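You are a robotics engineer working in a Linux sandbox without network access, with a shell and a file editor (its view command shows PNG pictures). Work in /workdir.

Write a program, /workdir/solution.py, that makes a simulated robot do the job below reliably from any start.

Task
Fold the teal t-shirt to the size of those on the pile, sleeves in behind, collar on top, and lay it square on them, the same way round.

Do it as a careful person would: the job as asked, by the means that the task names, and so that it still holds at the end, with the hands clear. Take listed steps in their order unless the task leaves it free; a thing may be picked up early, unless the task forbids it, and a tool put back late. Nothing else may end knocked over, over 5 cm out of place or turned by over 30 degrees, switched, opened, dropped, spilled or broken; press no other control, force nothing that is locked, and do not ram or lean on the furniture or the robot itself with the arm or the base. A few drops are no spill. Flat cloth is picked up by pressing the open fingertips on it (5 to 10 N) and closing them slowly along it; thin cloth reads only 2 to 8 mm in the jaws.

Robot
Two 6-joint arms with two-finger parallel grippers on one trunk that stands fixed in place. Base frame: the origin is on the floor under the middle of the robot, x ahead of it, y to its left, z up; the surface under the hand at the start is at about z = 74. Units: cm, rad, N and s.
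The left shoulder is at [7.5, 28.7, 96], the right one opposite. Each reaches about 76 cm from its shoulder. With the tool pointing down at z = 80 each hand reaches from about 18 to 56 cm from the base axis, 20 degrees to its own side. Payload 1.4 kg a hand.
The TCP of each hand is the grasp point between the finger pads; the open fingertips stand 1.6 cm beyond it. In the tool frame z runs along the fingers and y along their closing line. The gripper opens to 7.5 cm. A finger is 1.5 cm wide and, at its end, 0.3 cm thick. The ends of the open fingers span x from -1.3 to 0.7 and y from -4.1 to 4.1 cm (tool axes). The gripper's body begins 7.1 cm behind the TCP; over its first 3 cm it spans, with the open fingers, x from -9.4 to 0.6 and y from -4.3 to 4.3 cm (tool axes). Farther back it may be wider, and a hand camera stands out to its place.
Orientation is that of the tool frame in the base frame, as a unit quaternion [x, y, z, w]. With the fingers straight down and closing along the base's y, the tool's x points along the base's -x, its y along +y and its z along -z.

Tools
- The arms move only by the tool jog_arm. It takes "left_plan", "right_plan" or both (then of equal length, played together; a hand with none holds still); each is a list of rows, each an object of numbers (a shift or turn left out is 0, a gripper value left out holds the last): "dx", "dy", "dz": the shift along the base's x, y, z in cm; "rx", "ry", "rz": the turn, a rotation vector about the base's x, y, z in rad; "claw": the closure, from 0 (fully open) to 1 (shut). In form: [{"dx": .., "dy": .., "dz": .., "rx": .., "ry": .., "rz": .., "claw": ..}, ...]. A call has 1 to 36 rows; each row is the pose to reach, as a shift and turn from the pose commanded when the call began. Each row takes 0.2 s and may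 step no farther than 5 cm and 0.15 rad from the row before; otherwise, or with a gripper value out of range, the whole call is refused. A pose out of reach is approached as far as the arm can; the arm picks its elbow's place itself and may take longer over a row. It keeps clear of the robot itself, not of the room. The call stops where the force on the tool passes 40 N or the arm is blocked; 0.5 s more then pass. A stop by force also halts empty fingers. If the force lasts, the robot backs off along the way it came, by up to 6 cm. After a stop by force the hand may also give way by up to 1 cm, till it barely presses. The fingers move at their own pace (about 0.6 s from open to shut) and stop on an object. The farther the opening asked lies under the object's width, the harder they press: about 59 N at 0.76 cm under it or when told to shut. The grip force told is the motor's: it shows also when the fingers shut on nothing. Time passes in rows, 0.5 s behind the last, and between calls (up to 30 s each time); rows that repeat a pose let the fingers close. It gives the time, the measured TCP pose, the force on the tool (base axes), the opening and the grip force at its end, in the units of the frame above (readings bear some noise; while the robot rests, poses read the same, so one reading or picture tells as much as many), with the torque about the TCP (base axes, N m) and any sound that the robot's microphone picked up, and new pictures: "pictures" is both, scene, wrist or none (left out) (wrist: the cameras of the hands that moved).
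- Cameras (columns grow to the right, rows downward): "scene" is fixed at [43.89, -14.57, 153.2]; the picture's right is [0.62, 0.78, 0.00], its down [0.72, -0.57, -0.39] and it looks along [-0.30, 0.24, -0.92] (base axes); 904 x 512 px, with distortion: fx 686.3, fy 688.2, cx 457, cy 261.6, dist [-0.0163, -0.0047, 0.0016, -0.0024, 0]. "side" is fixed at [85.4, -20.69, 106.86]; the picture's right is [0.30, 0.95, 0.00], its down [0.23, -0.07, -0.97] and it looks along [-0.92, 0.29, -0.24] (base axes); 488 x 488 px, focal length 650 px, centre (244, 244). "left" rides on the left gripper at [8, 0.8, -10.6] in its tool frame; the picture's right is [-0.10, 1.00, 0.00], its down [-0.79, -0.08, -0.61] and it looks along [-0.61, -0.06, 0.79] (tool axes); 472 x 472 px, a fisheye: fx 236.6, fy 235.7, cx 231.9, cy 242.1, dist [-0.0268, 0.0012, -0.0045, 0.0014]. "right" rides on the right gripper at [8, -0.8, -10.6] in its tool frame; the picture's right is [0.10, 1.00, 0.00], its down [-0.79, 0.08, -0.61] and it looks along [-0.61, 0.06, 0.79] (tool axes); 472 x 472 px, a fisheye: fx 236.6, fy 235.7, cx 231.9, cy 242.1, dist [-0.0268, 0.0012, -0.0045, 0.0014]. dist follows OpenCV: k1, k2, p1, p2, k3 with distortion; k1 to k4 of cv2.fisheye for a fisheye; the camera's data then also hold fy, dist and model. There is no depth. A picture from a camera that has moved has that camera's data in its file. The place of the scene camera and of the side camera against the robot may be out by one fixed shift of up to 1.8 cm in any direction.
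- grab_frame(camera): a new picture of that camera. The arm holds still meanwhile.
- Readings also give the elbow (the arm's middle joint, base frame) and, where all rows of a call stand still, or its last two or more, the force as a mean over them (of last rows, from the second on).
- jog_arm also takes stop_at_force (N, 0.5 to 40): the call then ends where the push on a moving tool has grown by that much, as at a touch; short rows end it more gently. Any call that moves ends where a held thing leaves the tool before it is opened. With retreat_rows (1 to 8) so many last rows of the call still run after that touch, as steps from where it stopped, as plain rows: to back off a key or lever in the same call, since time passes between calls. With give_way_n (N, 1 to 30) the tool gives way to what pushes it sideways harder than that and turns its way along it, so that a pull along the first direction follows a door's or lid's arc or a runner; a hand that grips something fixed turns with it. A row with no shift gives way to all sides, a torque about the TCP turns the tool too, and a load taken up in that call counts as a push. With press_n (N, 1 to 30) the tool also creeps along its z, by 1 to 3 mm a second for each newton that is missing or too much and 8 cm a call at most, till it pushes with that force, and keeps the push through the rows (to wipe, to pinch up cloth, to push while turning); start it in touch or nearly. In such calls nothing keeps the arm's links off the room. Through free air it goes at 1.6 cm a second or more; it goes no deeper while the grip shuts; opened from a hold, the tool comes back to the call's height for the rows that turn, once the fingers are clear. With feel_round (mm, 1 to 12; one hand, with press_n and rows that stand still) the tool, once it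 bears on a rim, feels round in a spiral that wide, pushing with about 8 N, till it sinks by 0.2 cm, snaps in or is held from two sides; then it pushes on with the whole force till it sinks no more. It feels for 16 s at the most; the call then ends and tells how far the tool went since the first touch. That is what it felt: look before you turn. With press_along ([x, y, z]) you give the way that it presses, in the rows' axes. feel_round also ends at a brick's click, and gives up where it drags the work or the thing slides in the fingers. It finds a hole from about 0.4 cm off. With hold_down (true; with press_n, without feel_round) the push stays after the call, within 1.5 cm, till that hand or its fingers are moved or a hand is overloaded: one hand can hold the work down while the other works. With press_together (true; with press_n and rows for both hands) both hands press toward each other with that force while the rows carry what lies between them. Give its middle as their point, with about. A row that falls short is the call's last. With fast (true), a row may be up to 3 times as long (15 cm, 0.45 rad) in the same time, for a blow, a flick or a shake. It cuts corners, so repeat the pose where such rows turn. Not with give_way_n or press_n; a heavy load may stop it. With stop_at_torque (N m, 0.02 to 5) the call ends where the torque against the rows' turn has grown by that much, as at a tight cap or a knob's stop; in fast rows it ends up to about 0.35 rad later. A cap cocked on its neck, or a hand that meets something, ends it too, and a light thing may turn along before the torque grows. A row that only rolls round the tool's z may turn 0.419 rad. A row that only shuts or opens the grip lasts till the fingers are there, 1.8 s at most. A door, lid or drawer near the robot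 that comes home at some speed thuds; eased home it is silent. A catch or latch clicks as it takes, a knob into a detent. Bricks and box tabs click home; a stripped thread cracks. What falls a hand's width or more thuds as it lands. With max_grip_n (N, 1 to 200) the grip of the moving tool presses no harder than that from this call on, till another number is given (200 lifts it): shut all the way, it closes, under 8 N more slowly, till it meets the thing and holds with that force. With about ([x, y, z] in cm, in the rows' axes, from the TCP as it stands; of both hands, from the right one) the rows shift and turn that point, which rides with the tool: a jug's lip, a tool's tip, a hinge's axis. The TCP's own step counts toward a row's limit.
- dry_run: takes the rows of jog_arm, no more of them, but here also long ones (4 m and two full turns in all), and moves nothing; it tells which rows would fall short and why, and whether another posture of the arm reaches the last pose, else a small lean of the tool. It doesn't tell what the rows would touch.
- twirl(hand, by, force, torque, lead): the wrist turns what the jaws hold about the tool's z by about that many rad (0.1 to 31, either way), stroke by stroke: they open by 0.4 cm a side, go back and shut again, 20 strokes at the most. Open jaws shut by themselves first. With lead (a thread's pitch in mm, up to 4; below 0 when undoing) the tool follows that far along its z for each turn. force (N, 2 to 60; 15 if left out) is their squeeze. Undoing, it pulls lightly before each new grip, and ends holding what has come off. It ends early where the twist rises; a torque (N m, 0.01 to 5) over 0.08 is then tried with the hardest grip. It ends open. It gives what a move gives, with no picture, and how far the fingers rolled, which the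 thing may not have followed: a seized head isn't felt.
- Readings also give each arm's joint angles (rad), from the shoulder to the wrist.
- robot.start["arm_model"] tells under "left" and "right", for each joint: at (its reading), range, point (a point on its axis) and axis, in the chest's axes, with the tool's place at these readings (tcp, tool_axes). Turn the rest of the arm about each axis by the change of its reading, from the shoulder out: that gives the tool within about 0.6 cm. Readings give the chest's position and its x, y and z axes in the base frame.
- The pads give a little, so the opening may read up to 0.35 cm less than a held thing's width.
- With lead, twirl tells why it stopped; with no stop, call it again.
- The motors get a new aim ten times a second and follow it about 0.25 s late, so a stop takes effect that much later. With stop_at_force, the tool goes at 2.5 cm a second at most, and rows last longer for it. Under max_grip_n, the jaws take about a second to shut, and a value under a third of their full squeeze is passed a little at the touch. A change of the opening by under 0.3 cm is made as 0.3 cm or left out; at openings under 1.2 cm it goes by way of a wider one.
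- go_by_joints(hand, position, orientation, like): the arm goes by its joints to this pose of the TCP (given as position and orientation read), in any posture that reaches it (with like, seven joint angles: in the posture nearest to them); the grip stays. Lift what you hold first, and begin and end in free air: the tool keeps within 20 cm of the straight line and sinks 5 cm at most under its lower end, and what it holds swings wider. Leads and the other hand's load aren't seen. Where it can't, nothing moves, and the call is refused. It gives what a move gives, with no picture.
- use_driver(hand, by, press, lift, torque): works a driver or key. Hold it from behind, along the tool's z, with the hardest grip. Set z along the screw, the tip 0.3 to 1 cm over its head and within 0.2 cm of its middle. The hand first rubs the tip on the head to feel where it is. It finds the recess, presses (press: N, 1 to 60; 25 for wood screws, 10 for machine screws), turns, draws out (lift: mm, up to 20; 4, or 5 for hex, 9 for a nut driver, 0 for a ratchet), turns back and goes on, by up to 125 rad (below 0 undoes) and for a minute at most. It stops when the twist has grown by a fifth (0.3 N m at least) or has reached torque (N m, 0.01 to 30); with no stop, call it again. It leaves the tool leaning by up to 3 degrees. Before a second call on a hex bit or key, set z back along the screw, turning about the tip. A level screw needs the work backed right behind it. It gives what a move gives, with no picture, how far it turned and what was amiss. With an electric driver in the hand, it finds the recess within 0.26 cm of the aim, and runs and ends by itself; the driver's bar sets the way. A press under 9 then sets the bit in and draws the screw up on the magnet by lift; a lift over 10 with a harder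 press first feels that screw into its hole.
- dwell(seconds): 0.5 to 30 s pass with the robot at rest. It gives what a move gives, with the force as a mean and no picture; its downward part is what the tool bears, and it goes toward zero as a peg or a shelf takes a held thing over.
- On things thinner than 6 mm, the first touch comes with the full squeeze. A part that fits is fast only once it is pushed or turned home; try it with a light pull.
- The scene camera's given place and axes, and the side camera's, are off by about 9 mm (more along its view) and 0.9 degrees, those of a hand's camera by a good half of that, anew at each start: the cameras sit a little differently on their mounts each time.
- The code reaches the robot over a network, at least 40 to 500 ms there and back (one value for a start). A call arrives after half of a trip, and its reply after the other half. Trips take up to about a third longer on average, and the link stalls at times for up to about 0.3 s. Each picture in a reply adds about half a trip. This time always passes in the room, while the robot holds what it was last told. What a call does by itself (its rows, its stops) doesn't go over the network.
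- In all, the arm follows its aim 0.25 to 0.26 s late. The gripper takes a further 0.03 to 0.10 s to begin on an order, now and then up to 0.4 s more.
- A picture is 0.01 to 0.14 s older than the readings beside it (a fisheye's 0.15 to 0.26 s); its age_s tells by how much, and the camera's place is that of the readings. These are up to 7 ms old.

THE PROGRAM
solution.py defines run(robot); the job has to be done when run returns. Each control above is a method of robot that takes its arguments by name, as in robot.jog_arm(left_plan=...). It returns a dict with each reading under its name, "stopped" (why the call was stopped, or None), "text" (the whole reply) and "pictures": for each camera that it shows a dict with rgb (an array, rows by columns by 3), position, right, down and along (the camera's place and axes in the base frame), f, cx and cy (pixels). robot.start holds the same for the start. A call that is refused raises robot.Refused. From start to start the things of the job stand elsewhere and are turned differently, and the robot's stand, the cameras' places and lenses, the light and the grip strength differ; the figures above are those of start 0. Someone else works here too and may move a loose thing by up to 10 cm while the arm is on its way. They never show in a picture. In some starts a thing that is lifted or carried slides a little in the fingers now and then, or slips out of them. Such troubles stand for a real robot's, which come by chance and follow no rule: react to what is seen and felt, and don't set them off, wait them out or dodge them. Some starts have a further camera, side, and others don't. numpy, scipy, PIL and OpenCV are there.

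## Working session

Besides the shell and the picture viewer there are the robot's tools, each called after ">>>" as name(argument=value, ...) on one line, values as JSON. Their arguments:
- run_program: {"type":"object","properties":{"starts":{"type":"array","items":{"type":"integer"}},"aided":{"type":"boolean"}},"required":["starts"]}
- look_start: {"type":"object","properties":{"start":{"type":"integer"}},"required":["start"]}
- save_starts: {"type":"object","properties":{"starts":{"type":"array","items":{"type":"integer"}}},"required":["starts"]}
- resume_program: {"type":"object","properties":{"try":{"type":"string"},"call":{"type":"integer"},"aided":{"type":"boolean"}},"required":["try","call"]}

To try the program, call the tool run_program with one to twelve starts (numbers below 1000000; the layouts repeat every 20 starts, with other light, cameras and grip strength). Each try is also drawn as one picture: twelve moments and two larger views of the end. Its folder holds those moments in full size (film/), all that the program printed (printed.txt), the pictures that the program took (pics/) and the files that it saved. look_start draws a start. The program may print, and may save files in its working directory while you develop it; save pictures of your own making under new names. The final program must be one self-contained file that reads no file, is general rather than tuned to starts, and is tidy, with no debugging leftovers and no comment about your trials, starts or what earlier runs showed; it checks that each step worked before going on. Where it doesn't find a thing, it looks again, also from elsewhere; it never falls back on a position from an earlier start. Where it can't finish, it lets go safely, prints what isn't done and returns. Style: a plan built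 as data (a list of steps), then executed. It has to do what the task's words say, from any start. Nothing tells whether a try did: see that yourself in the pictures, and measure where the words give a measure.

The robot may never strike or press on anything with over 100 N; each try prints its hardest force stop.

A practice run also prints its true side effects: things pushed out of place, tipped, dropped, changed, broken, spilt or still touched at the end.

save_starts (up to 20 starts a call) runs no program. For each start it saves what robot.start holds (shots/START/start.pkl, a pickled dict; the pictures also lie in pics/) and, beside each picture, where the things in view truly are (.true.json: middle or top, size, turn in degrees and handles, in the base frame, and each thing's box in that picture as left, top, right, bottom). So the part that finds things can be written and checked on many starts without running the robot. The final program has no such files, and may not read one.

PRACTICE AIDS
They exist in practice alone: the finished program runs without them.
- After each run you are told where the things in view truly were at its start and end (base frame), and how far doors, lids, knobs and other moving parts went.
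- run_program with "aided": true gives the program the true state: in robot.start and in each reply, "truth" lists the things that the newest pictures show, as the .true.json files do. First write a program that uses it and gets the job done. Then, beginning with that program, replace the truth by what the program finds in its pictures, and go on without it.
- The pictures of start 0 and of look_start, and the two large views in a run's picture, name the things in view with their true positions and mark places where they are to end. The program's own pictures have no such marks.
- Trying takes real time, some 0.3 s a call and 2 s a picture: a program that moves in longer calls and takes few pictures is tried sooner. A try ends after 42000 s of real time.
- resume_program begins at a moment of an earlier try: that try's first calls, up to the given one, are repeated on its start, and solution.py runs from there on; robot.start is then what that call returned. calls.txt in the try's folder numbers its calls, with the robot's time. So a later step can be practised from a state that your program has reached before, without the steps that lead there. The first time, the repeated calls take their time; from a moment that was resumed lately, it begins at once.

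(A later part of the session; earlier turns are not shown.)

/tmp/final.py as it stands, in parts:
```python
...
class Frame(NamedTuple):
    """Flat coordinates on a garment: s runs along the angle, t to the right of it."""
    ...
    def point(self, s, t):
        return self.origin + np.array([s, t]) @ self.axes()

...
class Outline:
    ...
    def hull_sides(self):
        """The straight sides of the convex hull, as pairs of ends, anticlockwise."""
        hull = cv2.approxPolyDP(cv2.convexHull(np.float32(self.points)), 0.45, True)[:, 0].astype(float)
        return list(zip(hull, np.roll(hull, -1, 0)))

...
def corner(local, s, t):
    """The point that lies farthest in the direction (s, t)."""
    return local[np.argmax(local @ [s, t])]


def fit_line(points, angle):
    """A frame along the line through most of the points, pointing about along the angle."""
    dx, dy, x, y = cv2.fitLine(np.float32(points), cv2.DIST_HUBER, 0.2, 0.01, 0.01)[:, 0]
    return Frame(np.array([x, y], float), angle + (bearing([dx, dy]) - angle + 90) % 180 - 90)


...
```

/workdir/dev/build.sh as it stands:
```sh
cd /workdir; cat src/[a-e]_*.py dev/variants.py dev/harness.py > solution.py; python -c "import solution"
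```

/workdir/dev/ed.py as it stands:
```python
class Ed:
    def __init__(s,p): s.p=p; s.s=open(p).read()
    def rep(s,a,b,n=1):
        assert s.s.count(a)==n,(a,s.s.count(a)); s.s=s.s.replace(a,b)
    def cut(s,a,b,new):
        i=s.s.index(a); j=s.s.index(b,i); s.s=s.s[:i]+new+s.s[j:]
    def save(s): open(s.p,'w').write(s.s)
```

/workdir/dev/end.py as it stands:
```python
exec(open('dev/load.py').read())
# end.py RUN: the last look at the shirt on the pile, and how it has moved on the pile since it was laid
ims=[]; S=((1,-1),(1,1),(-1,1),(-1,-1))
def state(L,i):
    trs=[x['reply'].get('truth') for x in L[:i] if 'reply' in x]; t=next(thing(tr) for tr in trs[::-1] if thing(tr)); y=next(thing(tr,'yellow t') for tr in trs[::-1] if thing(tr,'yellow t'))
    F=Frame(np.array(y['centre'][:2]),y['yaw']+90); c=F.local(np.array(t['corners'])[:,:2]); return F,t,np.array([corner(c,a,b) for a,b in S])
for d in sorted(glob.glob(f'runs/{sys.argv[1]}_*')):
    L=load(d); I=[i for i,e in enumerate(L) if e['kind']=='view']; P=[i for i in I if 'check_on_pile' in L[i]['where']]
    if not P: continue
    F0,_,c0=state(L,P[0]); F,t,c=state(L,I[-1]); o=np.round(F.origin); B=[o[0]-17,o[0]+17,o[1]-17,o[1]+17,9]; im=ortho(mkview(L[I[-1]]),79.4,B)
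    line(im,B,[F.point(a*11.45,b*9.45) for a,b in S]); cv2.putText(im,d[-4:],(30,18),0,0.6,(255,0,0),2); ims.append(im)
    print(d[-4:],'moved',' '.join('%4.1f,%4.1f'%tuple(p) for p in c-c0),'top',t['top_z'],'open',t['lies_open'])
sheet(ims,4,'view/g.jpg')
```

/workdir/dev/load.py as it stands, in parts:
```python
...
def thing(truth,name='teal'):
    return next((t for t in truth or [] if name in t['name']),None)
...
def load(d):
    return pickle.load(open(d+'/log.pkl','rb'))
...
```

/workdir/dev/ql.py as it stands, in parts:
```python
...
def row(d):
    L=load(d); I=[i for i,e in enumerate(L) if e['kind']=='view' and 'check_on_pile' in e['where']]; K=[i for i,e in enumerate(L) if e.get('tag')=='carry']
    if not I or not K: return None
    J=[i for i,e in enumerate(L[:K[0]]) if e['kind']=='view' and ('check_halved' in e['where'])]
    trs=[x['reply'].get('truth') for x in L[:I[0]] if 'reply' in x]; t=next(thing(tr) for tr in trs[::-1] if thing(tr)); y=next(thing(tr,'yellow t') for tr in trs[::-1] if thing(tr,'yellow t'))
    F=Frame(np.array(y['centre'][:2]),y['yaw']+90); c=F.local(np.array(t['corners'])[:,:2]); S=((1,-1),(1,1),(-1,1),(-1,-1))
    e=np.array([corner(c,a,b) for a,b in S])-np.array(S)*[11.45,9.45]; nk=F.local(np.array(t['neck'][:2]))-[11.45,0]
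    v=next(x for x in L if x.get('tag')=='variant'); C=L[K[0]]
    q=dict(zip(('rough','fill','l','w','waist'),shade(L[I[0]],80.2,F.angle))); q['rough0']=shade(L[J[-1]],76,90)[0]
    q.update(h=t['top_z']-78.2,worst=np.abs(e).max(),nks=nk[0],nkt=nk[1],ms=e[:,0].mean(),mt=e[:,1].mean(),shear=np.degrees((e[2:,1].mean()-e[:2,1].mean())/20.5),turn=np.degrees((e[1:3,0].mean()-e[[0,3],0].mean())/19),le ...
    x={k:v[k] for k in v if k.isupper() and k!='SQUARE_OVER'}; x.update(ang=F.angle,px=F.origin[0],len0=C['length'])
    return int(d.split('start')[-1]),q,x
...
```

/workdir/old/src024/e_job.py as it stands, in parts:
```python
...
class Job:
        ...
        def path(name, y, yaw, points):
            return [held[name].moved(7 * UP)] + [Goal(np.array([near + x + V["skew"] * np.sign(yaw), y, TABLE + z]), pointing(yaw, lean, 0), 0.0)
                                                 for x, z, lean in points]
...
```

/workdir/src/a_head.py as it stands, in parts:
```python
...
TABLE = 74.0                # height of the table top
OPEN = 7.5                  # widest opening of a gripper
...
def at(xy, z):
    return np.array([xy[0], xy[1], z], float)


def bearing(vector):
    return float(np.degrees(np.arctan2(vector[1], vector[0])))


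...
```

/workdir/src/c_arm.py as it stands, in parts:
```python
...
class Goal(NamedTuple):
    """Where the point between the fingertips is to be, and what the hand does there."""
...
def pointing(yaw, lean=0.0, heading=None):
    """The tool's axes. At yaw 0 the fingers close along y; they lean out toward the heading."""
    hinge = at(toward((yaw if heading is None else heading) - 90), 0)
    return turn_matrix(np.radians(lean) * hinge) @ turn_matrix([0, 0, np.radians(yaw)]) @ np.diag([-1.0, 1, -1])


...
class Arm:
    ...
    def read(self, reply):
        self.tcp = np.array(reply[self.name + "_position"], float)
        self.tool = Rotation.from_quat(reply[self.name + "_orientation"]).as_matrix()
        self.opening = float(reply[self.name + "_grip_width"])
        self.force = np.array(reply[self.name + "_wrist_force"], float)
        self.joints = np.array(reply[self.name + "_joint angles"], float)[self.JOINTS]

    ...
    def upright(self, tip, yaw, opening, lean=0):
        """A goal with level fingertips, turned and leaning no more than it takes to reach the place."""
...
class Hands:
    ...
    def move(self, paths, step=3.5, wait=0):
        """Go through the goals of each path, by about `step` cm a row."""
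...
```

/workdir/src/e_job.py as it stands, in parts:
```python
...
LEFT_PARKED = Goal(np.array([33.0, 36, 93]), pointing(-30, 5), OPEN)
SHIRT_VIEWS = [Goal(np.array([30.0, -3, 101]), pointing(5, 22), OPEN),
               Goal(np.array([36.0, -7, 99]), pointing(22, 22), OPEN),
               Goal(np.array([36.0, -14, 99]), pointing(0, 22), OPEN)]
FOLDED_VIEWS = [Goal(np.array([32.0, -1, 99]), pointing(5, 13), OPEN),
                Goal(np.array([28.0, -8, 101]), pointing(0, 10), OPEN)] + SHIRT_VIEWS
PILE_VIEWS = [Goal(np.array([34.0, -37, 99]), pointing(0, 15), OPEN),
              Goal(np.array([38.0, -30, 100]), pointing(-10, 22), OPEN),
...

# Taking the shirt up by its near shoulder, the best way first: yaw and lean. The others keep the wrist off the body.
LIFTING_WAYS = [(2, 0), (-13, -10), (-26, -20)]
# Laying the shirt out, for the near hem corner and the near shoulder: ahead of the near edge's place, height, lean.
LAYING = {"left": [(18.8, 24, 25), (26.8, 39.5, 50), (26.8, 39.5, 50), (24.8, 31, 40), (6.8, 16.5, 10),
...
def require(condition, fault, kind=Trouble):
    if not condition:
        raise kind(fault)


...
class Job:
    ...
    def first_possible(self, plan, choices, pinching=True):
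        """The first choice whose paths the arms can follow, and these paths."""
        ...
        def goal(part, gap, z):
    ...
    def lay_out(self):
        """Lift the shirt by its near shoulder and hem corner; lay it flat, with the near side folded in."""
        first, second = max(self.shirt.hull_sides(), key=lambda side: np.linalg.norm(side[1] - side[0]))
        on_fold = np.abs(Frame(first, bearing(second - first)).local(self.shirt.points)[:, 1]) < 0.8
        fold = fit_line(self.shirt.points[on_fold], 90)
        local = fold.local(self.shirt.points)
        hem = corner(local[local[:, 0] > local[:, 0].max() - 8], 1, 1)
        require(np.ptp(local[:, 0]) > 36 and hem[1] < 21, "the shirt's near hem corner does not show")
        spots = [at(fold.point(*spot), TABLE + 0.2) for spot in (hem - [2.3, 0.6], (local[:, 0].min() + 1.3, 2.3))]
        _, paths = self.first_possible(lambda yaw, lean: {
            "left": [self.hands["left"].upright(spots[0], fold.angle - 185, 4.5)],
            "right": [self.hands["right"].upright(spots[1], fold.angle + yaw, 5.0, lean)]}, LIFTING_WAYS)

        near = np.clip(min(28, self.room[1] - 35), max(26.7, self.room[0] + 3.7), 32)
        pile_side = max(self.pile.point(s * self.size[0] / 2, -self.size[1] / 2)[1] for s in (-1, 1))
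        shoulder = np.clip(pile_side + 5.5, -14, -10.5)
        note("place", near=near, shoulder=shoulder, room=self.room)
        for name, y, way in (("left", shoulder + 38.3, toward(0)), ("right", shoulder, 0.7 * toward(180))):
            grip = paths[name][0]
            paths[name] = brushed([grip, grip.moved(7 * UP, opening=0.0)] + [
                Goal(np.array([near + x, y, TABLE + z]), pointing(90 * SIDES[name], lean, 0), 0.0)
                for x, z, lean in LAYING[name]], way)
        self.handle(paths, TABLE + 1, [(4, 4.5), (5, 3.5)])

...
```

```bash
cd /workdir; python - <<'E'
exec(open('dev/ed.py').read())
e=Ed('src/e_job.py')
e.rep('''SHIRT_VIEWS = [Goal(np.array([30.0, -3, 101]), pointing(5, 22), OPEN),
               Goal(np.array([36.0, -7, 99]), pointing(22, 22), OPEN),
               Goal(np.array([36.0, -14, 99]), pointing(0, 22), OPEN)]
FOLDED_VIEWS = [Goal(np.array([32.0, -1, 99]), pointing(5, 13), OPEN),
                Goal(np.array([28.0, -8, 101]), pointing(0, 10), OPEN)] + SHIRT_VIEWS
''','''NEAR_VIEW = Goal(np.array([28.0, -8, 101]), pointing(0, 10), OPEN)
FAR_VIEWS = [Goal(np.array([30.0, -3, 101]), pointing(5, 22), OPEN),
             Goal(np.array([36.0, -7, 99]), pointing(22, 22), OPEN),
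             Goal(np.array([36.0, -14, 99]), pointing(0, 22), OPEN)]
SHIRT_VIEWS = FAR_VIEWS + [NEAR_VIEW]
FOLDED_VIEWS = [Goal(np.array([32.0, -1, 99]), pointing(5, 13), OPEN), NEAR_VIEW] + FAR_VIEWS
''')
e.rep('''# Taking the shirt up by its near shoulder, the best way first: yaw and lean. The others keep the wrist off the body.
LIFTING_WAYS = [(2, 0), (-13, -10), (-26, -20)]
''','''# Taking the shirt up by its near shoulder: yaw, lean, how far in from the edge. The first way is the best,
# the others keep the hand farther from the robot's body.
LIFTING_WAYS = [(2, 0, 2.3), (-13, -10, 2.3), (-13, -10, 3.8)]
''')
e.rep('''        spots = [at(fold.point(*spot), TABLE + 0.2) for spot in (hem - [2.3, 0.6], (local[:, 0].min() + 1.3, 2.3))]
        _, paths = self.first_possible(lambda yaw, lean: {
            "left": [self.hands["left"].upright(spots[0], fold.angle - 185, 4.5)],
            "right": [self.hands["right"].upright(spots[1], fold.angle + yaw, 5.0, lean)]}, LIFTING_WAYS)

''','''        left, right = self.hands["left"], self.hands["right"]

        def plan(yaw, lean, inside):
            spots = [at(fold.point(*spot), TABLE + 0.2) for spot in (hem - [2.3, 0.6], (first + 1.3, inside))]
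            return {"left": [left.upright(spots[0], fold.angle - 185, 4.5)],
                    "right": [right.upright(spots[1], fold.angle + yaw, 5.0, lean)]}

        self.hands.move({"right": [right.goal._replace(opening=5.0)]}, wait=2)      # a dry run goes by the opening
        _, paths = self.first_possible(plan, LIFTING_WAYS)
''')
e.rep('''        first, second = max(self.shirt.hull_sides(), key=lambda side: np.linalg.norm(side[1] - side[0]))
        on_fold = np.abs(Frame(first, bearing(second - first)).local(self.shirt.points)[:, 1]) < 0.8
        fold = fit_line(self.shirt.points[on_fold], 90)
        local = fold.local(self.shirt.points)
        hem = corner(local[local[:, 0] > local[:, 0].max() - 8], 1, 1)
        require(np.ptp(local[:, 0]) > 36 and hem[1] < 21, "the shirt's near hem corner does not show")
''','''        start, end = max(self.shirt.hull_sides(), key=lambda side: np.linalg.norm(side[1] - side[0]))
        on_fold = np.abs(Frame(start, bearing(end - start)).local(self.shirt.points)[:, 1]) < 0.8
        fold = fit_line(self.shirt.points[on_fold], 90)
        local = fold.local(self.shirt.points)
        first, last = local[:, 0].min(), local[:, 0].max()
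        hem = corner(local[local[:, 0] > last - 8], 1, 1)
        require(last - first > 36 and hem[1] < 21, "the shirt's near hem corner does not show")
''')
e.save()
E
cat > dev/variants.py <<'E'
V = dict(film=())
def variant(number):
    k = number // 20 % 12
    return dict(LIFTING_WAYS=LIFTING_WAYS[2:]) if k in (0, 1) else dict(LIFTING_WAYS=LIFTING_WAYS[1:]) if k in (2,) else {}
E
sh dev/build.sh; sed -n '/def lay_out/,/def check_laid_out/p' src/e_job.py; python dev/fake.py 4 10 2>&1 | tail -8; python -c "print(7680//20%12)"
```

```text
    def lay_out(self):
        """Lift the shirt by its near shoulder and hem corner; lay it flat, with the near side folded in."""
        start, end = max(self.shirt.hull_sides(), key=lambda side: np.linalg.norm(side[1] - side[0]))
        on_fold = np.abs(Frame(start, bearing(end - start)).local(self.shirt.points)[:, 1]) < 0.8
        fold = fit_line(self.shirt.points[on_fold], 90)
        local = fold.local(self.shirt.points)
        first, last = local[:, 0].min(), local[:, 0].max()
        hem = corner(local[local[:, 0] > last - 8], 1, 1)
        require(last - first > 36 and hem[1] < 21, "the shirt's near hem corner does not show")
        left, right = self.hands["left"], self.hands["right"]

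        def plan(yaw, lean, inside):
            spots = [at(fold.point(*spot), TABLE + 0.2) for spot in (hem - [2.3, 0.6], (first + 1.3, inside))]
            return {"left": [left.upright(spots[0], fold.angle - 185, 4.5)],
                    "right": [right.upright(spots[1], fold.angle + yaw, 5.0, lean)]}

        self.hands.move({"right": [right.goal._replace(opening=5.0)]}, wait=2)      # a dry run goes by the opening
        _, paths = self.first_possible(plan, LIFTING_WAYS)
        near = np.clip(min(28, self.room[1] - 35), max(26.7, self.room[0] + 3.7), 32)
        pile_side = max(self.pile.point(s * self.size[0] / 2, -self.size[1] / 2)[1] for s in (-1, 1))
        shoulder = np.clip(pile_side + 5.5, -14, -10.5)
        note("place", near=near, shoulder=shoulder, room=self.room)
        for name, y, way in (("left", shoulder + 38.3, toward(0)), ("right", shoulder, 0.7 * toward(180))):
            grip = paths[name][0]
            paths[name] = brushed([grip, grip.moved(7 * UP, opening=0.0)] + [
                Goal(np.array([near + x, y, TABLE + z]), pointing(90 * SIDES[name], lean, 0), 0.0)
                for x, z, lean in LAYING[name]], way)
        self.handle(paths, TABLE + 1, [(4, 4.5), (5, 3.5)])

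    def check_laid_out(self):
Not done: lay the shirt square on the pile (it has not the pile's size).
0, 0.01]}

0
```

>>> run_program(starts=[7692,7716,7732,7752,7766,7787,7816,7820,7844,7865,7899,7914], aided=true)

```text
start 7692: the program ran to its end; ended at 146 s after 78 calls; force stops 0; side effects: none; picture: runs/044_start7692/film.png
truly, at the start (base frame, cm): teal t-shirt middle [30.5, -2.2, 75.2], its own corners (two of the hem, then the upper outer ends) [[37.9, 14.8, 75.1], [33.4, 12.0, 74.2], [44.9, 2.4, 74.9], [32.0, -11.8, 74.6]], the middle of its top edge [31.9, -19.9, 74.2], 47% lying open; folded yellow t-shirt middle [38.1, -39.6, 77.1], turned -104.0 degrees; folded white t-shirt middle [38.0, -39.4, 75.0], turned -106.0 degrees
truly, at the end (base frame, cm): teal t-shirt middle [37.9, -38.9, 79.6], its own corners (two of the hem, then the upper outer ends) [[44.8, -36.5, 79.1], [41.7, -41.8, 79.0], [44.1, -36.4, 79.3], [38.3, -41.7, 80.1]], the middle of its top edge [48.9, -42.8, 78.7], 28% lying open; folded yellow t-shirt middle [38.6, -38.5, 77.1], turned -108.0 degrees; folded white t-shirt middle [38.3, -38.5, 75.0], turned -109.0 degrees
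The shirt lies folded on the pile.

start 7716: the program ran to its end; ended at 139 s after 76 calls; force stops 0; side effects: none; picture: runs/044_start7716/film.png
truly, at the start (base frame, cm): teal t-shirt middle [31.4, 3.2, 75.2], its own corners (two of the hem, then the upper outer ends) [[38.2, 20.4, 75.1], [33.8, 17.5, 74.2], [45.7, 8.2, 74.8], [33.2, -6.4, 74.6]], the middle of its top edge [33.4, -14.4, 74.2], 47% lying open; folded yellow t-shirt middle [38.2, -41.2, 77.1], turned -76.0 degrees; folded white t-shirt middle [38.0, -40.3, 75.0], turned -78.0 degrees
truly, at the end (base frame, cm): teal t-shirt middle [38.2, -40.7, 79.6], its own corners (two of the hem, then the upper outer ends) [[42.5, -35.2, 79.0], [42.5, -41.0, 78.9], [42.7, -44.3, 80.3], [42.3, -41.9, 80.1]], the middle of its top edge [50.3, -38.2, 78.1], 29% lying open; folded yellow t-shirt middle [38.8, -40.4, 77.1], turned -81.0 degrees; folded white t-shirt middle [38.8, -39.9, 75.0], turned -81.0 degrees; bread basket middle [69.0, 34.0, 76.0], turned 90.0 degrees; wooden cruet stand middle [63.6, -34.0, 75.3], turned 90.0 degrees
The shirt lies folded on the pile.

start 7732: the program ran to its end; ended at 169 s after 85 calls; force stops 0; side effects: none; picture: runs/044_start7732/film.png
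truly, at the start (base frame, cm): teal t-shirt middle [30.5, -2.2, 75.2], its own corners (two of the hem, then the upper outer ends) [[37.9, 14.8, 75.1], [33.4, 12.0, 74.2], [44.9, 2.4, 74.9], [32.0, -11.8, 74.6]], the middle of its top edge [31.9, -19.9, 74.2], 47% lying open; folded yellow t-shirt middle [38.1, -39.6, 77.1], turned -104.0 degrees; folded white t-shirt middle [38.0, -39.4, 75.0], turned -106.0 degrees; wooden cruet stand middle [68.6, -39.0, 75.3], turned 90.0 degrees
truly, at the end (base frame, cm): teal t-shirt middle [37.5, -38.1, 79.9], its own corners (two of the hem, then the upper outer ends) [[46.0, -35.7, 78.5], [37.9, -45.1, 78.8], [34.9, -37.9, 78.6], [39.6, -37.6, 79.4]], the middle of its top edge [49.4, -41.6, 78.3], 29% lying open; folded yellow t-shirt middle [38.7, -37.9, 77.1], turned -106.0 degrees; folded white t-shirt middle [38.4, -38.1, 75.0], turned -107.0 degrees; wooden cruet stand middle [68.6, -39.0, 75.3], turned 90.0 degrees
The shirt lies folded on the pile.

start 7752: the program ran to its end; ended at 164 s after 85 calls; force stops 0; side effects: none; picture: runs/044_start7752/film.png
truly, at the start (base frame, cm): teal t-shirt middle [30.5, -2.2, 75.2], its own corners (two of the hem, then the upper outer ends) [[37.9, 14.8, 75.1], [33.4, 12.0, 74.2], [44.9, 2.4, 74.9], [32.0, -11.8, 74.6]], the middle of its top edge [31.9, -19.9, 74.2], 47% lying open; folded yellow t-shirt middle [38.1, -39.6, 77.1], turned -104.0 degrees; folded white t-shirt middle [38.0, -39.4, 75.0], turned -106.0 degrees; wooden cruet stand middle [68.6, -39.0, 75.3], turned 90.0 degrees
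truly, at the end (base frame, cm): teal t-shirt middle [38.2, -37.7, 79.6], its own corners (two of the hem, then the upper outer ends) [[47.1, -35.7, 79.3], [42.9, -41.5, 79.0], [42.1, -36.6, 79.7], [39.8, -38.0, 80.6]], the middle of its top edge [48.0, -42.3, 78.3], 29% lying open; folded yellow t-shirt middle [38.7, -38.5, 77.1], turned -109.0 degrees; folded white t-shirt middle [38.4, -38.5, 75.0], turned -110.0 degrees
The shirt lies folded on the pile.

start 7766: the program ran to its end; ended at 162 s after 76 calls; force stops 0; side effects: none; picture: runs/044_start7766/film.png
truly, at the start (base frame, cm): teal t-shirt middle [33.9, -9.5, 75.2], its own corners (two of the hem, then the upper outer ends) [[41.1, 7.6, 75.1], [36.7, 4.7, 74.2], [48.3, -4.8, 74.8], [35.5, -19.1, 74.6]], the middle of its top edge [35.5, -27.2, 74.2], 47% lying open; folded yellow t-shirt middle [44.9, -46.7, 77.1], turned -95.0 degrees; folded white t-shirt middle [44.7, -46.8, 75.0], turned -98.0 degrees
truly, at the end (base frame, cm): teal t-shirt middle [43.7, -45.9, 79.5], its own corners (two of the hem, then the upper outer ends) [[50.3, -41.8, 79.1], [47.8, -51.0, 79.1], [50.6, -41.7, 79.2], [45.7, -47.4, 79.2]], the middle of its top edge [55.4, -49.1, 78.3], 30% lying open; folded yellow t-shirt middle [44.6, -45.3, 77.1], turned -98.0 degrees; folded white t-shirt middle [44.4, -45.7, 75.0], turned -97.0 degrees; wooden cruet stand middle [73.6, -44.0, 75.3], turned 90.0 degrees
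The shirt lies folded on the pile.

start 7787: the program ran to its end; ended at 156 s after 89 calls; force stops 0; side effects: none; picture: runs/044_start7787/film.png
truly, at the start (base frame, cm): teal t-shirt middle [30.7, -2.2, 75.2], its own corners (two of the hem, then the upper outer ends) [[36.2, 15.5, 75.1], [32.0, 12.2, 74.2], [44.5, 3.9, 74.9], [33.3, -11.6, 74.6]], the middle of its top edge [34.0, -19.6, 74.2], 47% lying open; folded yellow t-shirt middle [32.5, -40.8, 77.1], turned -71.0 degrees; folded white t-shirt middle [32.3, -40.3, 75.0], turned -74.0 degrees
truly, at the end (base frame, cm): teal t-shirt middle [31.5, -40.1, 79.8], its own corners (two of the hem, then the upper outer ends) [[35.0, -33.3, 79.4], [36.8, -40.4, 79.5], [34.9, -45.1, 81.2], [33.9, -39.4, 78.7]], the middle of its top edge [41.6, -38.9, 78.3], 29% lying open; folded yellow t-shirt middle [32.3, -39.5, 77.1], turned -77.0 degrees; folded white t-shirt middle [32.3, -39.1, 75.0], turned -77.0 degrees; bread basket middle [69.0, 34.0, 76.0], turned 90.0 degrees
While trying to slide the pile back to its place: the arms cannot get there together.
The shirt lies folded on the pile.

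start 7816: the program ran to its end; ended at 153 s after 78 calls; force stops 0; side effects: none; picture: runs/044_start7816/film.png
truly, at the start (base frame, cm): teal t-shirt middle [31.4, 3.2, 75.2], its own corners (two of the hem, then the upper outer ends) [[38.2, 20.4, 75.1], [33.8, 17.5, 74.2], [45.7, 8.2, 74.8], [33.2, -6.4, 74.6]], the middle of its top edge [33.4, -14.4, 74.2], 47% lying open; folded yellow t-shirt middle [38.2, -41.2, 77.1], turned -76.0 degrees; folded white t-shirt middle [38.0, -40.3, 75.0], turned -78.0 degrees
truly, at the end (base frame, cm): teal t-shirt middle [38.9, -40.8, 79.7], its own corners (two of the hem, then the upper outer ends) [[43.0, -35.0, 79.2], [43.2, -41.9, 79.1], [42.1, -46.8, 80.3], [39.6, -38.0, 79.8]], the middle of its top edge [51.1, -39.2, 77.9], 29% lying open; folded yellow t-shirt middle [38.8, -39.5, 77.1], turned -76.0 degrees; folded white t-shirt middle [38.7, -39.1, 75.0], turned -77.0 degrees; bread basket middle [69.0, 34.0, 76.0], turned 90.0 degrees; wooden cruet stand middle [63.6, -34.0, 75.3], turned 90.0 degrees
The shirt lies folded on the pile.

start 7820: the program ran to its end; ended at 154 s after 77 calls; force stops 0; side effects: none; picture: runs/044_start7820/film.png
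truly, at the start (base frame, cm): teal t-shirt middle [39.4, 2.7, 75.2], its own corners (two of the hem, then the upper outer ends) [[42.2, 21.0, 75.1], [38.6, 17.2, 74.2], [52.2, 10.7, 74.9], [43.3, -6.2, 74.6]], the middle of its top edge [45.2, -14.0, 74.2], 47% lying open; folded yellow t-shirt middle [45.3, -38.8, 77.1], turned -102.0 degrees; folded white t-shirt middle [45.1, -38.8, 75.0], turned -104.0 degrees
truly, at the end (base frame, cm): teal t-shirt middle [44.4, -37.4, 79.6], its own corners (two of the hem, then the upper outer ends) [[50.6, -34.8, 78.9], [48.7, -43.7, 79.0], [50.4, -37.2, 78.6], [46.2, -37.3, 79.3]], the middle of its top edge [56.2, -41.3, 78.1], 32% lying open; folded yellow t-shirt middle [45.0, -37.1, 77.1], turned -103.0 degrees; folded white t-shirt middle [44.8, -37.5, 75.0], turned -105.0 degrees; wooden cruet stand middle [73.6, -34.0, 75.3], turned 90.0 degrees
The shirt lies folded on the pile.

start 7844: the program ran to its end; ended at 140 s after 72 calls; force stops 0; side effects: none; picture: runs/044_start7844/film.png
truly, at the start (base frame, cm): teal t-shirt middle [39.6, -1.8, 75.2], its own corners (two of the hem, then the upper outer ends) [[47.1, 15.1, 75.1], [42.6, 12.4, 74.2], [54.1, 2.6, 74.8], [41.0, -11.5, 74.6]], the middle of its top edge [40.8, -19.5, 74.2], 47% lying open; folded yellow t-shirt middle [38.6, -40.8, 77.1], turned -78.0 degrees; folded white t-shirt middle [38.5, -39.9, 75.0], turned -80.0 degrees
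truly, at the end (base frame, cm): teal t-shirt middle [37.8, -38.7, 79.5], its own corners (two of the hem, then the upper outer ends) [[45.4, -31.0, 79.4], [44.9, -42.0, 79.1], [41.4, -34.8, 79.4], [39.5, -38.5, 79.1]], the middle of its top edge [49.1, -37.1, 78.3], 29% lying open; folded yellow t-shirt middle [38.3, -39.4, 77.1], turned -80.0 degrees; folded white t-shirt middle [38.3, -38.8, 75.0], turned -81.0 degrees
The shirt lies folded on the pile.

start 7865: the program ran to its end; ended at 108 s after 58 calls; force stops 0; side effects: none; picture: runs/044_start7865/film.png
truly, at the start (base frame, cm): teal t-shirt middle [36.2, 10.5, 75.2], its own corners (two of the hem, then the upper outer ends) [[44.6, 27.1, 75.1], [39.9, 24.5, 74.2], [50.9, 14.2, 74.8], [37.2, 0.8, 74.6]], the middle of its top edge [36.6, -7.2, 74.2], 47% lying open; folded yellow t-shirt middle [36.0, -27.8, 77.1], turned -92.0 degrees; folded white t-shirt middle [35.9, -27.7, 75.0], turned -95.0 degrees
truly, at the end (base frame, cm): teal t-shirt middle [34.8, -27.4, 79.7], its own corners (two of the hem, then the upper outer ends) [[41.3, -24.3, 79.1], [41.2, -30.5, 79.2], [37.1, -25.9, 79.5], [36.8, -28.9, 79.4]], the middle of its top edge [46.2, -29.5, 78.3], 29% lying open; folded yellow t-shirt middle [36.0, -27.8, 77.1], turned -92.0 degrees; folded white t-shirt middle [35.9, -27.7, 75.0], turned -95.0 degrees
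The shirt lies folded on the pile.

start 7899: the program ran to its end; ended at 172 s after 75 calls; force stops 0; side effects: none; picture: runs/044_start7899/film.png
truly, at the start (base frame, cm): teal t-shirt middle [36.5, 5.4, 75.2], its own corners (two of the hem, then the upper outer ends) [[45.9, 21.4, 75.1], [41.1, 19.2, 74.2], [51.4, 8.2, 74.8], [36.9, -4.4, 74.6]], the middle of its top edge [35.7, -12.3, 74.2], 47% lying open; folded yellow t-shirt middle [40.2, -39.7, 77.1], turned -112.0 degrees; folded white t-shirt middle [40.0, -38.9, 75.0], turned -114.0 degrees
truly, at the end (base frame, cm): teal t-shirt middle [40.2, -38.4, 79.6], its own corners (two of the hem, then the upper outer ends) [[47.4, -36.1, 79.3], [44.0, -43.0, 79.2], [45.9, -36.7, 79.4], [41.9, -40.4, 79.7]], the middle of its top edge [50.8, -43.4, 78.3], 29% lying open; folded yellow t-shirt middle [40.9, -38.6, 77.1], turned -113.0 degrees; folded white t-shirt middle [40.5, -38.1, 75.0], turned -116.0 degrees; wooden cruet stand middle [68.6, -34.0, 75.3], turned 90.0 degrees
The shirt lies folded on the pile.

start 7914: the program ran to its end; ended at 161 s after 72 calls; force stops 0; side effects: none; picture: runs/044_start7914/film.png
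truly, at the start (base frame, cm): teal t-shirt middle [31.9, 2.0, 75.2], its own corners (two of the hem, then the upper outer ends) [[37.0, 19.8, 75.1], [33.0, 16.5, 74.2], [45.6, 8.4, 74.8], [34.6, -7.4, 74.6]], the middle of its top edge [35.5, -15.3, 74.2], 47% lying open; folded yellow t-shirt middle [42.6, -34.2, 77.1], turned -68.0 degrees; folded white t-shirt middle [42.4, -33.8, 75.0], turned -71.0 degrees
truly, at the end (base frame, cm): teal t-shirt middle [41.6, -33.0, 79.7], its own corners (two of the hem, then the upper outer ends) [[46.2, -26.8, 79.1], [48.4, -34.9, 79.0], [45.3, -32.4, 78.6], [42.6, -32.5, 80.3]], the middle of its top edge [52.3, -29.5, 78.3], 29% lying open; folded yellow t-shirt middle [42.2, -32.9, 77.1], turned -70.0 degrees; folded white t-shirt middle [42.2, -33.0, 75.0], turned -70.0 degrees; wooden cruet stand middle [68.6, -29.0, 75.3], turned 90.0 degrees
The shirt lies folded on the pile.
```

```bash
cd /workdir; sed -i "s/x={k:v\[k\] for k in v if k.isupper() and k!='SQUARE_OVER'}/x={k:v[k] for k in v if k.isupper() and np.isscalar(v[k])}/" dev/ql.py; python dev/ql.py 044; python dev/end.py 044; for d in runs/044_*; do echo $d $(grep -m1 "# chosen" $d/log.txt) $(grep "# back" $d/log.txt); done
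```

```text
      rough  fill     l     w waist rough     h worst   nks   nkt    ms    mt shear  turn   len    wf    LR |   ang    px  len0
7692    2.5  0.96  20.5  18.2   2.2   2.6   4.2   2.0  -0.4   0.8   0.4   0.4  -1.2  -0.2  20.6  17.9  -1.7 |  10.0  39.2  22.9
7716    3.1  0.95  21.1  18.2   2.2   2.3   4.5   2.8   0.3  -0.5   0.7  -0.3   9.4   8.2  21.0  17.4  -0.6 |   6.0  36.8  23.4
7732    3.8  0.93  21.3  19.3   1.8   3.3   4.9   2.3  -0.2   0.5   0.4  -0.1   1.5  -2.5  19.9  18.8   0.3 |  10.0  39.1  23.1
7752    3.2  0.95  19.8  19.5   2.4   4.1   4.2   2.5  -1.5   0.3  -0.2  -0.8  -0.9  -2.0  19.1  20.6   0.0 |  10.0  39.0  22.0
7766    3.4  0.95  20.8  19.1   2.1   2.5   4.3   2.6  -0.5   2.2   0.2   0.4  -1.1  -3.5  20.6  18.3  -2.7 |  20.0  42.9  23.5
7787    4.3  0.83  21.2  18.9   3.4   2.6   4.8   2.6  -2.2   1.5   0.2   0.7   5.1   4.5  20.6  17.0   2.2 |   2.0  31.2  23.3
7816    3.1  0.91  20.5  19.8   3.0   2.9   4.6   2.5   0.5   2.6   1.1   1.4   0.6  -1.0  20.9  17.2  -1.1 |   6.0  36.6  23.6
7820    4.2  0.95  21.3  19.5   0.8   4.2   4.6   1.7   0.4   1.3   0.4   0.4   0.2   1.9  20.9  19.8  -0.0 |  21.0  44.9  23.3
7844    3.5  0.95  20.3  19.4   0.8   3.3   4.0   3.4  -0.5  -0.4   0.7  -1.0   0.2  -3.4  19.4  19.7  -1.5 |   9.0  37.2  22.2
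7865    2.9  0.92  20.4  19.5   2.5   3.6   5.0   2.4  -1.2   1.3  -0.2  -0.1  -2.3  -1.2  19.7  19.3   1.7 |  -2.0  36.0  22.7
7899    4.2  0.95  20.8  19.3   1.5   3.5   4.2   2.6  -0.6   0.5   0.4  -0.1  -0.0  -1.6  19.6  19.7  -1.4 |  20.0  41.7  23.0
7914    3.6  0.94  20.4  19.6   2.1   5.1   4.6   2.0  -0.8   0.2   0.4  -0.6   4.5   4.0  21.0  17.9  -0.3 |  21.0  40.7  22.3
mean    3.5   0.9  20.7  19.2   2.1   3.3   4.5   2.5  -0.6   0.9   0.4   0.0   1.3   0.3  20.3  18.6  -0.4
sd      0.5   0.0   0.4   0.5   0.7   0.8   0.3   0.4   0.8   0.9   0.4   0.6   3.2   3.5   0.7   1.1   1.3
ang     0.4   0.5              -0.6   0.4  -0.4  -0.4                                                  -0.6
px            0.8              -0.7   0.4        -0.5   0.5                    -0.4               0.5  -0.6
len0                0.7              -0.6               0.4   0.6   0.4   0.8               0.6  -0.6      
7692 moved  0.2, 0.1 -0.0,-0.0 -0.0,-0.1  0.1,-0.1 top 82.4 open 0.28
7716 moved  0.0, 0.0  0.0, 0.0 -0.1, 0.0 -0.1,-0.0 top 82.6 open 0.29
7732 moved  0.4, 0.7  0.0, 0.1 -0.1,-0.0  0.0,-0.1 top 83.0 open 0.29
7752 moved  0.3, 0.6 -0.1, 0.1 -0.1, 0.0  0.1,-0.0 top 82.4 open 0.29
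7766 moved  0.1, 0.0  0.2, 0.1  0.0,-0.0  0.0, 0.1 top 82.5 open 0.3
7787 moved  0.0,-0.1  0.0,-0.1  0.0,-0.1 -0.0, 0.0 top 83.0 open 0.29
7816 moved  0.1, 0.0  0.0, 0.0 -0.1,-0.1  0.1,-0.1 top 82.8 open 0.29
7820 moved  0.3, 0.4 -0.1, 0.1 -0.1,-0.1  0.0,-0.2 top 82.8 open 0.32
7844 moved -0.2,-0.1 -0.0,-0.0 -0.0, 0.2 -0.3, 0.3 top 82.0 open 0.29
7865 moved  0.0, 0.0  0.0, 0.0  0.0, 0.0  0.0, 0.0 top 83.2 open 0.29
7899 moved  0.1, 0.5  0.1,-0.2  0.1, 0.0 -0.1, 0.0 top 82.4 open 0.29
7914 moved -0.1, 0.1 -0.0,-0.1  0.0, 0.0 -0.1,-0.0 top 82.8 open 0.29
runs/044_start7692 # chosen {'choice': [-13, -10, 3.8]} # back {'off': [-0.06, 0.84], 'turn': 3.91}
runs/044_start7716 # chosen {'choice': [-13, -10, 3.8]} # back {'off': [-0.88, 0.59], 'turn': 4.96}
runs/044_start7732 # chosen {'choice': [-13, -10, 2.3]} # back {'off': [-0.15, 1.37], 'turn': 3.04}
runs/044_start7752 # chosen {'choice': [2, 0, 2.3]} # back {'off': [-0.24, 0.8], 'turn': 4.57}
runs/044_start7766 # chosen {'choice': [2, 0, 2.3]} # back {'off': [0.3, 1.24], 'turn': 2.95}
runs/044_start7787 # chosen {'choice': [2, 0, 2.3]} # back {'off': [0.41, 1.49], 'turn': 7.17}
runs/044_start7816 # chosen {'choice': [2, 0, 2.3]} # back {'off': [-0.95, 1.51], 'turn': 3.06}
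runs/044_start7820 # chosen {'choice': [2, 0, 2.3]} # back {'off': [0.6, 1.17], 'turn': 3.51}
runs/044_start7844 # chosen {'choice': [2, 0, 2.3]} # back {'off': [0.18, 0.98], 'turn': 0.35}
runs/044_start7865 # chosen {'choice': [2, 0, 2.3]}
runs/044_start7899 # chosen {'choice': [2, 0, 2.3]} # back {'off': [-0.26, 1.45], 'turn': 1.98}
runs/044_start7914 # chosen {'choice': [2, 0, 2.3]} # back {'off': [-0.02, 1.26], 'turn': 2.17}
```

View /workdir/view/g.jpg

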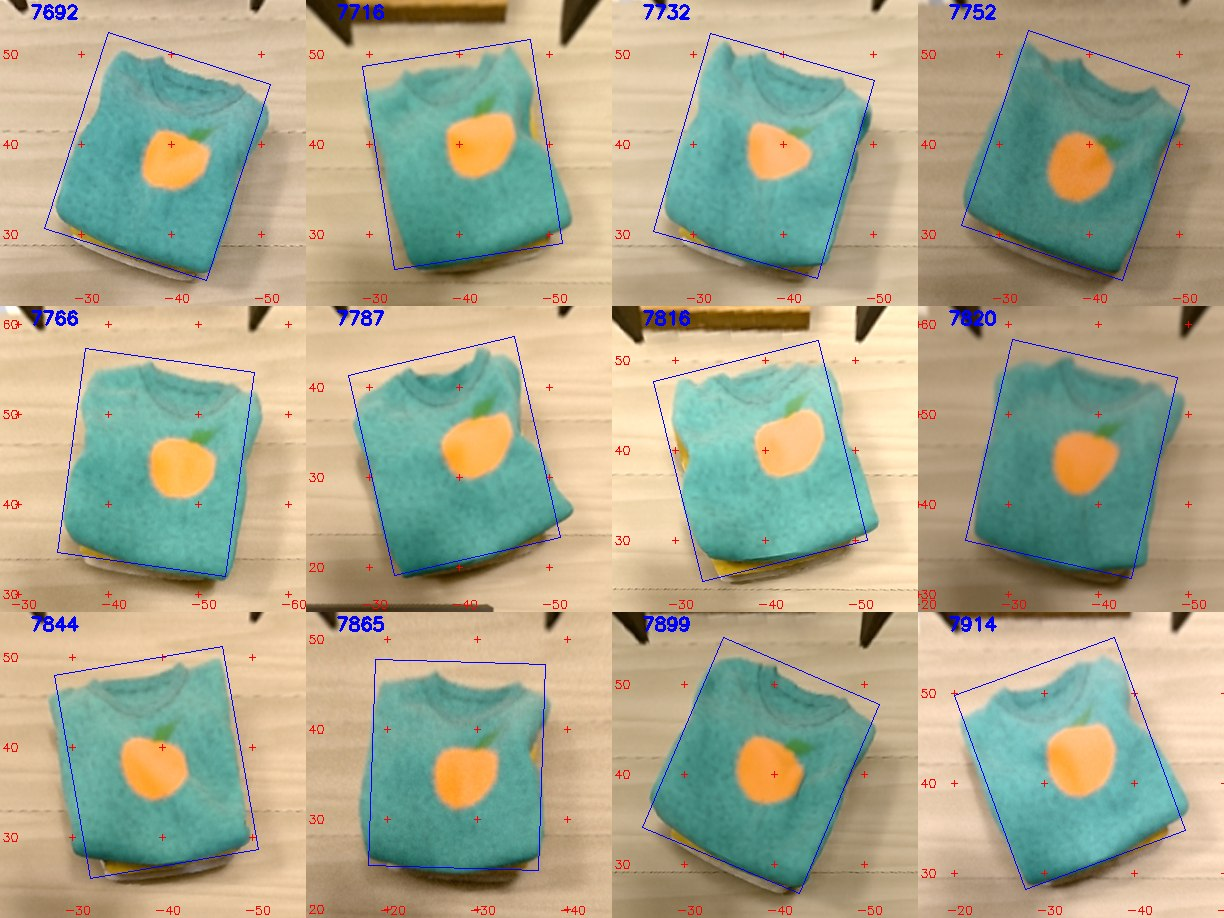

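```bash
cd /workdir; cat dev/load.py; cat dev/wd.py; cat dev/sv.py; python - <<'E'
exec(open('dev/load.py').read())
L=load('runs/044_start7752')
trs=[x['reply'].get('truth') for x in L if 'reply' in x]
t=next(thing(tr) for tr in trs[::-1] if thing(tr)); y=next(thing(tr,'yellow t') for tr in trs[::-1] if thing(tr,'yellow t'))
print(t); print(y)
E
```

```text
import sys,pickle,glob,time,os,json
sys.path.insert(0,'dev')
exec(''.join(open(f).read() for f in sorted(glob.glob('src/[a-e]_*.py'))))
np.set_printoptions(precision=1,suppress=True,linewidth=200)
def ortho(v,z,B):
    import geo
    cam=dict(rgb=v.rgb,position=v.place,right=v.axes[0],down=v.axes[1],along=v.axes[2],f=v.focal[0],fy=v.focal[1],cx=v.centre[0],cy=v.centre[1],dist=v.dist,model='fisheye')
    im=geo.ortho(cam,*B,z=z); im=np.clip((im/255.)**0.8*255*1.1,0,255).astype(np.uint8)
    return geo.grid(im,*B,step=10)
def dot(im,B,p,c=(0,255,255),r=3): cv2.circle(im,(int((B[3]-p[1])*B[4]),int((B[1]-p[0])*B[4])),r,c,-1)
def line(im,B,P,c=(255,0,0),closed=True): cv2.polylines(im,[np.int32([[(B[3]-p[1])*B[4],(B[1]-p[0])*B[4]] for p in P])],closed,c,1)
def sheet(ims,cols,out):
    ims=list(ims)
    while len(ims)%cols: ims.append(np.zeros_like(ims[0]))
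    cv2.imwrite(out,np.vstack([np.hstack(ims[i:i+cols]) for i in range(0,len(ims),cols)]),[1,87])
def thing(truth,name='teal'):
    return next((t for t in truth or [] if name in t['name']),None)
import solution as _S
def load(d):
    return pickle.load(open(d+'/log.pkl','rb'))
def mkview(e):
    v=View.__new__(View); v.__dict__.update(e['data']); return v
exec(open('dev/load.py').read())
# wd.py RUNS: widths and lateral places through the steps
R=[]; S=((1,-1),(1,1),(-1,1),(-1,-1))
for run in sys.argv[1:]:
  for d in sorted(glob.glob(f'runs/{run}_*')):
    L=load(d); ix=lambda tag:[i for i,e in enumerate(L) if e.get('tag')==tag]
    if not ix('placed'): continue
    tr=lambda i,n='teal': next(thing(x['reply'].get('truth'),n) for x in L[:i][::-1] if 'reply' in x and thing(x['reply'].get('truth'),n))
    st=L[ix('strip')[-1]]['widths']; t0=tr(ix('half')[0]); F=Frame(np.array(t0['centre'][:2]),L[ix('half')[0]]['frame'][1]); c=F.local(np.array(t0['corners'])[:,:2]); c=np.array([corner(c,a,b) for a,b in S])
    nk0=F.local(np.array(t0['neck'][:2]))[1]-c[2:,1].mean()
    ic=ix('carry')[0]; C=L[ic]; t1=tr(ic); B=Frame(np.array(C['box'][0]),C['box'][1]); c1=B.local(np.array(t1['corners'])[:,:2]); c1=np.array([corner(c1,a,b) for a,b in S]); nk1=B.local(np.array(t1['neck'][:2]))[1]-c1[:,1].mean()
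    ip=ix('placed')[0]; t2=tr(ip); y=tr(ip,'yellow t'); P=Frame(np.array(y['centre'][:2]),y['yaw']+90); c2=P.local(np.array(t2['corners'])[:,:2]); c2=np.array([corner(c2,a,b) for a,b in S])
    if np.linalg.norm(np.array(t2['own_corners'])[:2,:2]-t2['neck'][:2],axis=1).max()>18: continue
    pl=L[ip]; pe=P.local(np.array(C['pile'][0]))
    R.append([int(d.split('start')[-1]),st[0],st[2],st[4],c[2,1]-c[3,1],c[1,1]-c[0,1],nk0,C['width'],c1[1,1]-c1[0,1],c1[2,1]-c1[3,1],nk1,pl.get('size',[0,np.nan])[1]+19.5,c2[1,1]-c2[0,1],c2[2,1]-c2[3,1],P.local(np.array(t2['neck'][:2]))[1]-c2[:,1].mean(),*(c2[:,1]-np.array(S)[:,1]*9.45),P.local(np.array(t2['centre'][:2]))[1],pe[1],C['pile'][1]-P.angle])
R=np.array(R); N='n st7 st23 st39 Tsh Them nk0 wImg Tfr Tbk nk1 wImg Tfr Tbk nk2 FL FR BR BL mid pileT pileA'.split(); print(' '.join('%5s'%k for k in N))
for r in R[-12:]: print('%5d'%r[0],' '.join('%5.1f'%v for v in r[1:]))
print('mean ',' '.join('%5.1f'%v for v in np.nanmean(R[:,1:],0))); print('sd   ',' '.join('%5.1f'%v for v in np.nanstd(R[:,1:],0))); pickle.dump((R,N),open('/tmp/wd.pkl','wb'))
exec(open('dev/load.py').read())
R=[]
for run in sys.argv[1:]:
  for d in sorted(glob.glob(f'runs/{run}_*')):
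    L=load(d); trs=[x['reply'].get('truth') for x in L if 'reply' in x]
    t=next(thing(tr) for tr in trs[::-1] if thing(tr)); y=next(thing(tr,'yellow t') for tr in trs[::-1] if thing(tr,'yellow t'))
    F=Frame(np.array(y['centre'][:2]),y['yaw']+90); own=F.local(np.array(t['own_corners'])[:,:2])
    g=lambda tag:[e for e in L if e.get('tag')==tag]
    R.append([int(d[-4:])%20,int(d[-4:]),g('place')[0]['room'][1],g('place')[0]['near'],g('laid')[-1]['sleeve']-g('flat')[0]['cuff'][1],*own[:,1],*own[:,0],g('halved')[-1]['width'],*(F.local(np.array(t['neck'][:2]))-[11.45,0])])
print('lay n room near inset | t: hemL hemR slv1 slv2 | s: ... | width neck')
for r in sorted(R,key=lambda r:r[4]): print('%2d %d'%tuple(r[:2]),' '.join('%5.1f'%v for v in r[2:]))
{'name': 'teal t-shirt', 'centre': [38.2, -37.7, 79.6], 'corners': [[43.9, -50.7, 78.5], [51.4, -32.0, 79.7], [33.2, -25.7, 79.1], [26.3, -43.2, 79.4]], 'top_z': 82.4, 'own_corners': [[47.1, -35.7, 79.3], [42.9, -41.5, 79.0], [42.1, -36.6, 79.7], [39.8, -38.0, 80.6]], 'lies_open': 0.29, 'neck': [48.0, -42.3, 78.3]}
{'name': 'folded yellow t-shirt', 'centre': [38.7, -38.5, 77.1], 'size': [18.9, 22.9, 2.1], 'yaw': -109.0, 'tilt': 0, 'foot_top_z': [76.1, 78.2]}
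```

```bash
cd /workdir; cat > dev/lt.py <<'E'
exec(open('dev/load.py').read())
# lt.py RUNS: true lengths (neck to back corners) on the table and on the pile
R=[]; S=((1,-1),(1,1),(-1,1),(-1,-1))
for run in sys.argv[1:]:
  for d in sorted(glob.glob(f'runs/{run}_*')):
    if not os.path.exists(d+'/log.pkl'): continue
    L=load(d); ix=lambda tag:[i for i,e in enumerate(L) if e.get('tag')==tag]
    if not ix('placed'): continue
    tr=lambda i,n='teal': next(thing(x['reply'].get('truth'),n) for x in L[:i][::-1] if 'reply' in x and thing(x['reply'].get('truth'),n))
    ic=ix('carry')[0]; C=L[ic]; t1=tr(ic); B=Frame(np.array(C['box'][0]),C['box'][1]); c1=B.local(np.array(t1['corners'])[:,:2]); c1=np.array([corner(c1,a,b) for a,b in S])
    n1=B.local(np.array(t1['neck'][:2])); h1=B.local(np.array(t1['own_corners'])[:2,:2])
    ip=ix('placed')[0]; t2=tr(ip); y=tr(ip,'yellow t'); P=Frame(np.array(y['centre'][:2]),y['yaw']+90); c2=P.local(np.array(t2['corners'])[:,:2]); c2=np.array([corner(c2,a,b) for a,b in S])
    n2=P.local(np.array(t2['neck'][:2])); h2=P.local(np.array(t2['own_corners'])[:2,:2])
    b1,b2=c1[2:,0].mean(),c2[2:,0].mean(); pl=L[ip]
    R.append([int(run),int(d.split('start')[-1]),C['length'],C['hang'],n1[0]-b1,c1[:2,0].mean()-b1,*(h1[:,0]-b1),n2[0]-b2,c2[:2,0].mean()-b2,*(h2[:,0]-b2),max(n2[0]+0.7,c2[:,0].max())-c2[:,0].min(),pl.get('size',[np.nan])[0]+22.1,b2+11.45,n2[0]-11.45,t1['top_z']-74,t2['top_z']-78.2,P.angle,P.origin[0]])
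R=np.array(R); N='run n len0 hang neck1 shld1 hemL1 hemR1 neck2 shld2 hemL2 hemR2 span lImg back front h1 h2 ang px'.split(); print(' '.join('%5s'%k for k in N))
for run in np.unique(R[:,0]):
    r=R[R[:,0]==run]; print('%5d %5d'%(run,len(r)),' '.join('%5.1f'%v for v in np.nanmean(r[:,2:],0)))
print('sd         ',' '.join('%5.1f'%v for v in np.nanstd(R[:,2:],0)))
print('min        ',' '.join('%5.1f'%v for v in np.nanmin(R[:,2:],0)))
print('max        ',' '.join('%5.1f'%v for v in np.nanmax(R[:,2:],0)))
pickle.dump((R,N),open('/tmp/lt.pkl','wb'))
E
python dev/lt.py 033 034 035 036 037 038 039 041 044; for r in 033 034 036 037 038 040; do grep -h "^SHOULDERS_DOWN" old/src$r/e_job.py; done
```

```text
SHOULDERS_DOWN = {"left": (1.5, 0.4, 20), "right": (0.8, 0.5, -13)}
SHOULDERS_DOWN = {"left": (1.5, 0.7, 20), "right": (0.8, 0.7, -13)}Traceback (most recent call last):
  File "/workdir/dev/lt.py", line 15, in <module>
    R.append([int(run),int(d.split('start')[-1]),C['length'],C['hang'],n1[0]-b1,c1[:2,0].mean()-b1,*(h1[:,0]-b1),n2[0]-b2,c2[:2,0].mean()-b2,*(h2[:,0]-b2),max(n2[0]+0.7,c2[:,0].max())-c2[:,0].min(),pl.get('size',[np.nan])[0]+22.1,b2+11.45,n2[0]-11.45,t1['top_z']-74,t2['top_z']-78.2,P.angle,P.origin[0]])
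                                                             ~^^^^^^^^
KeyError: 'hang'
```

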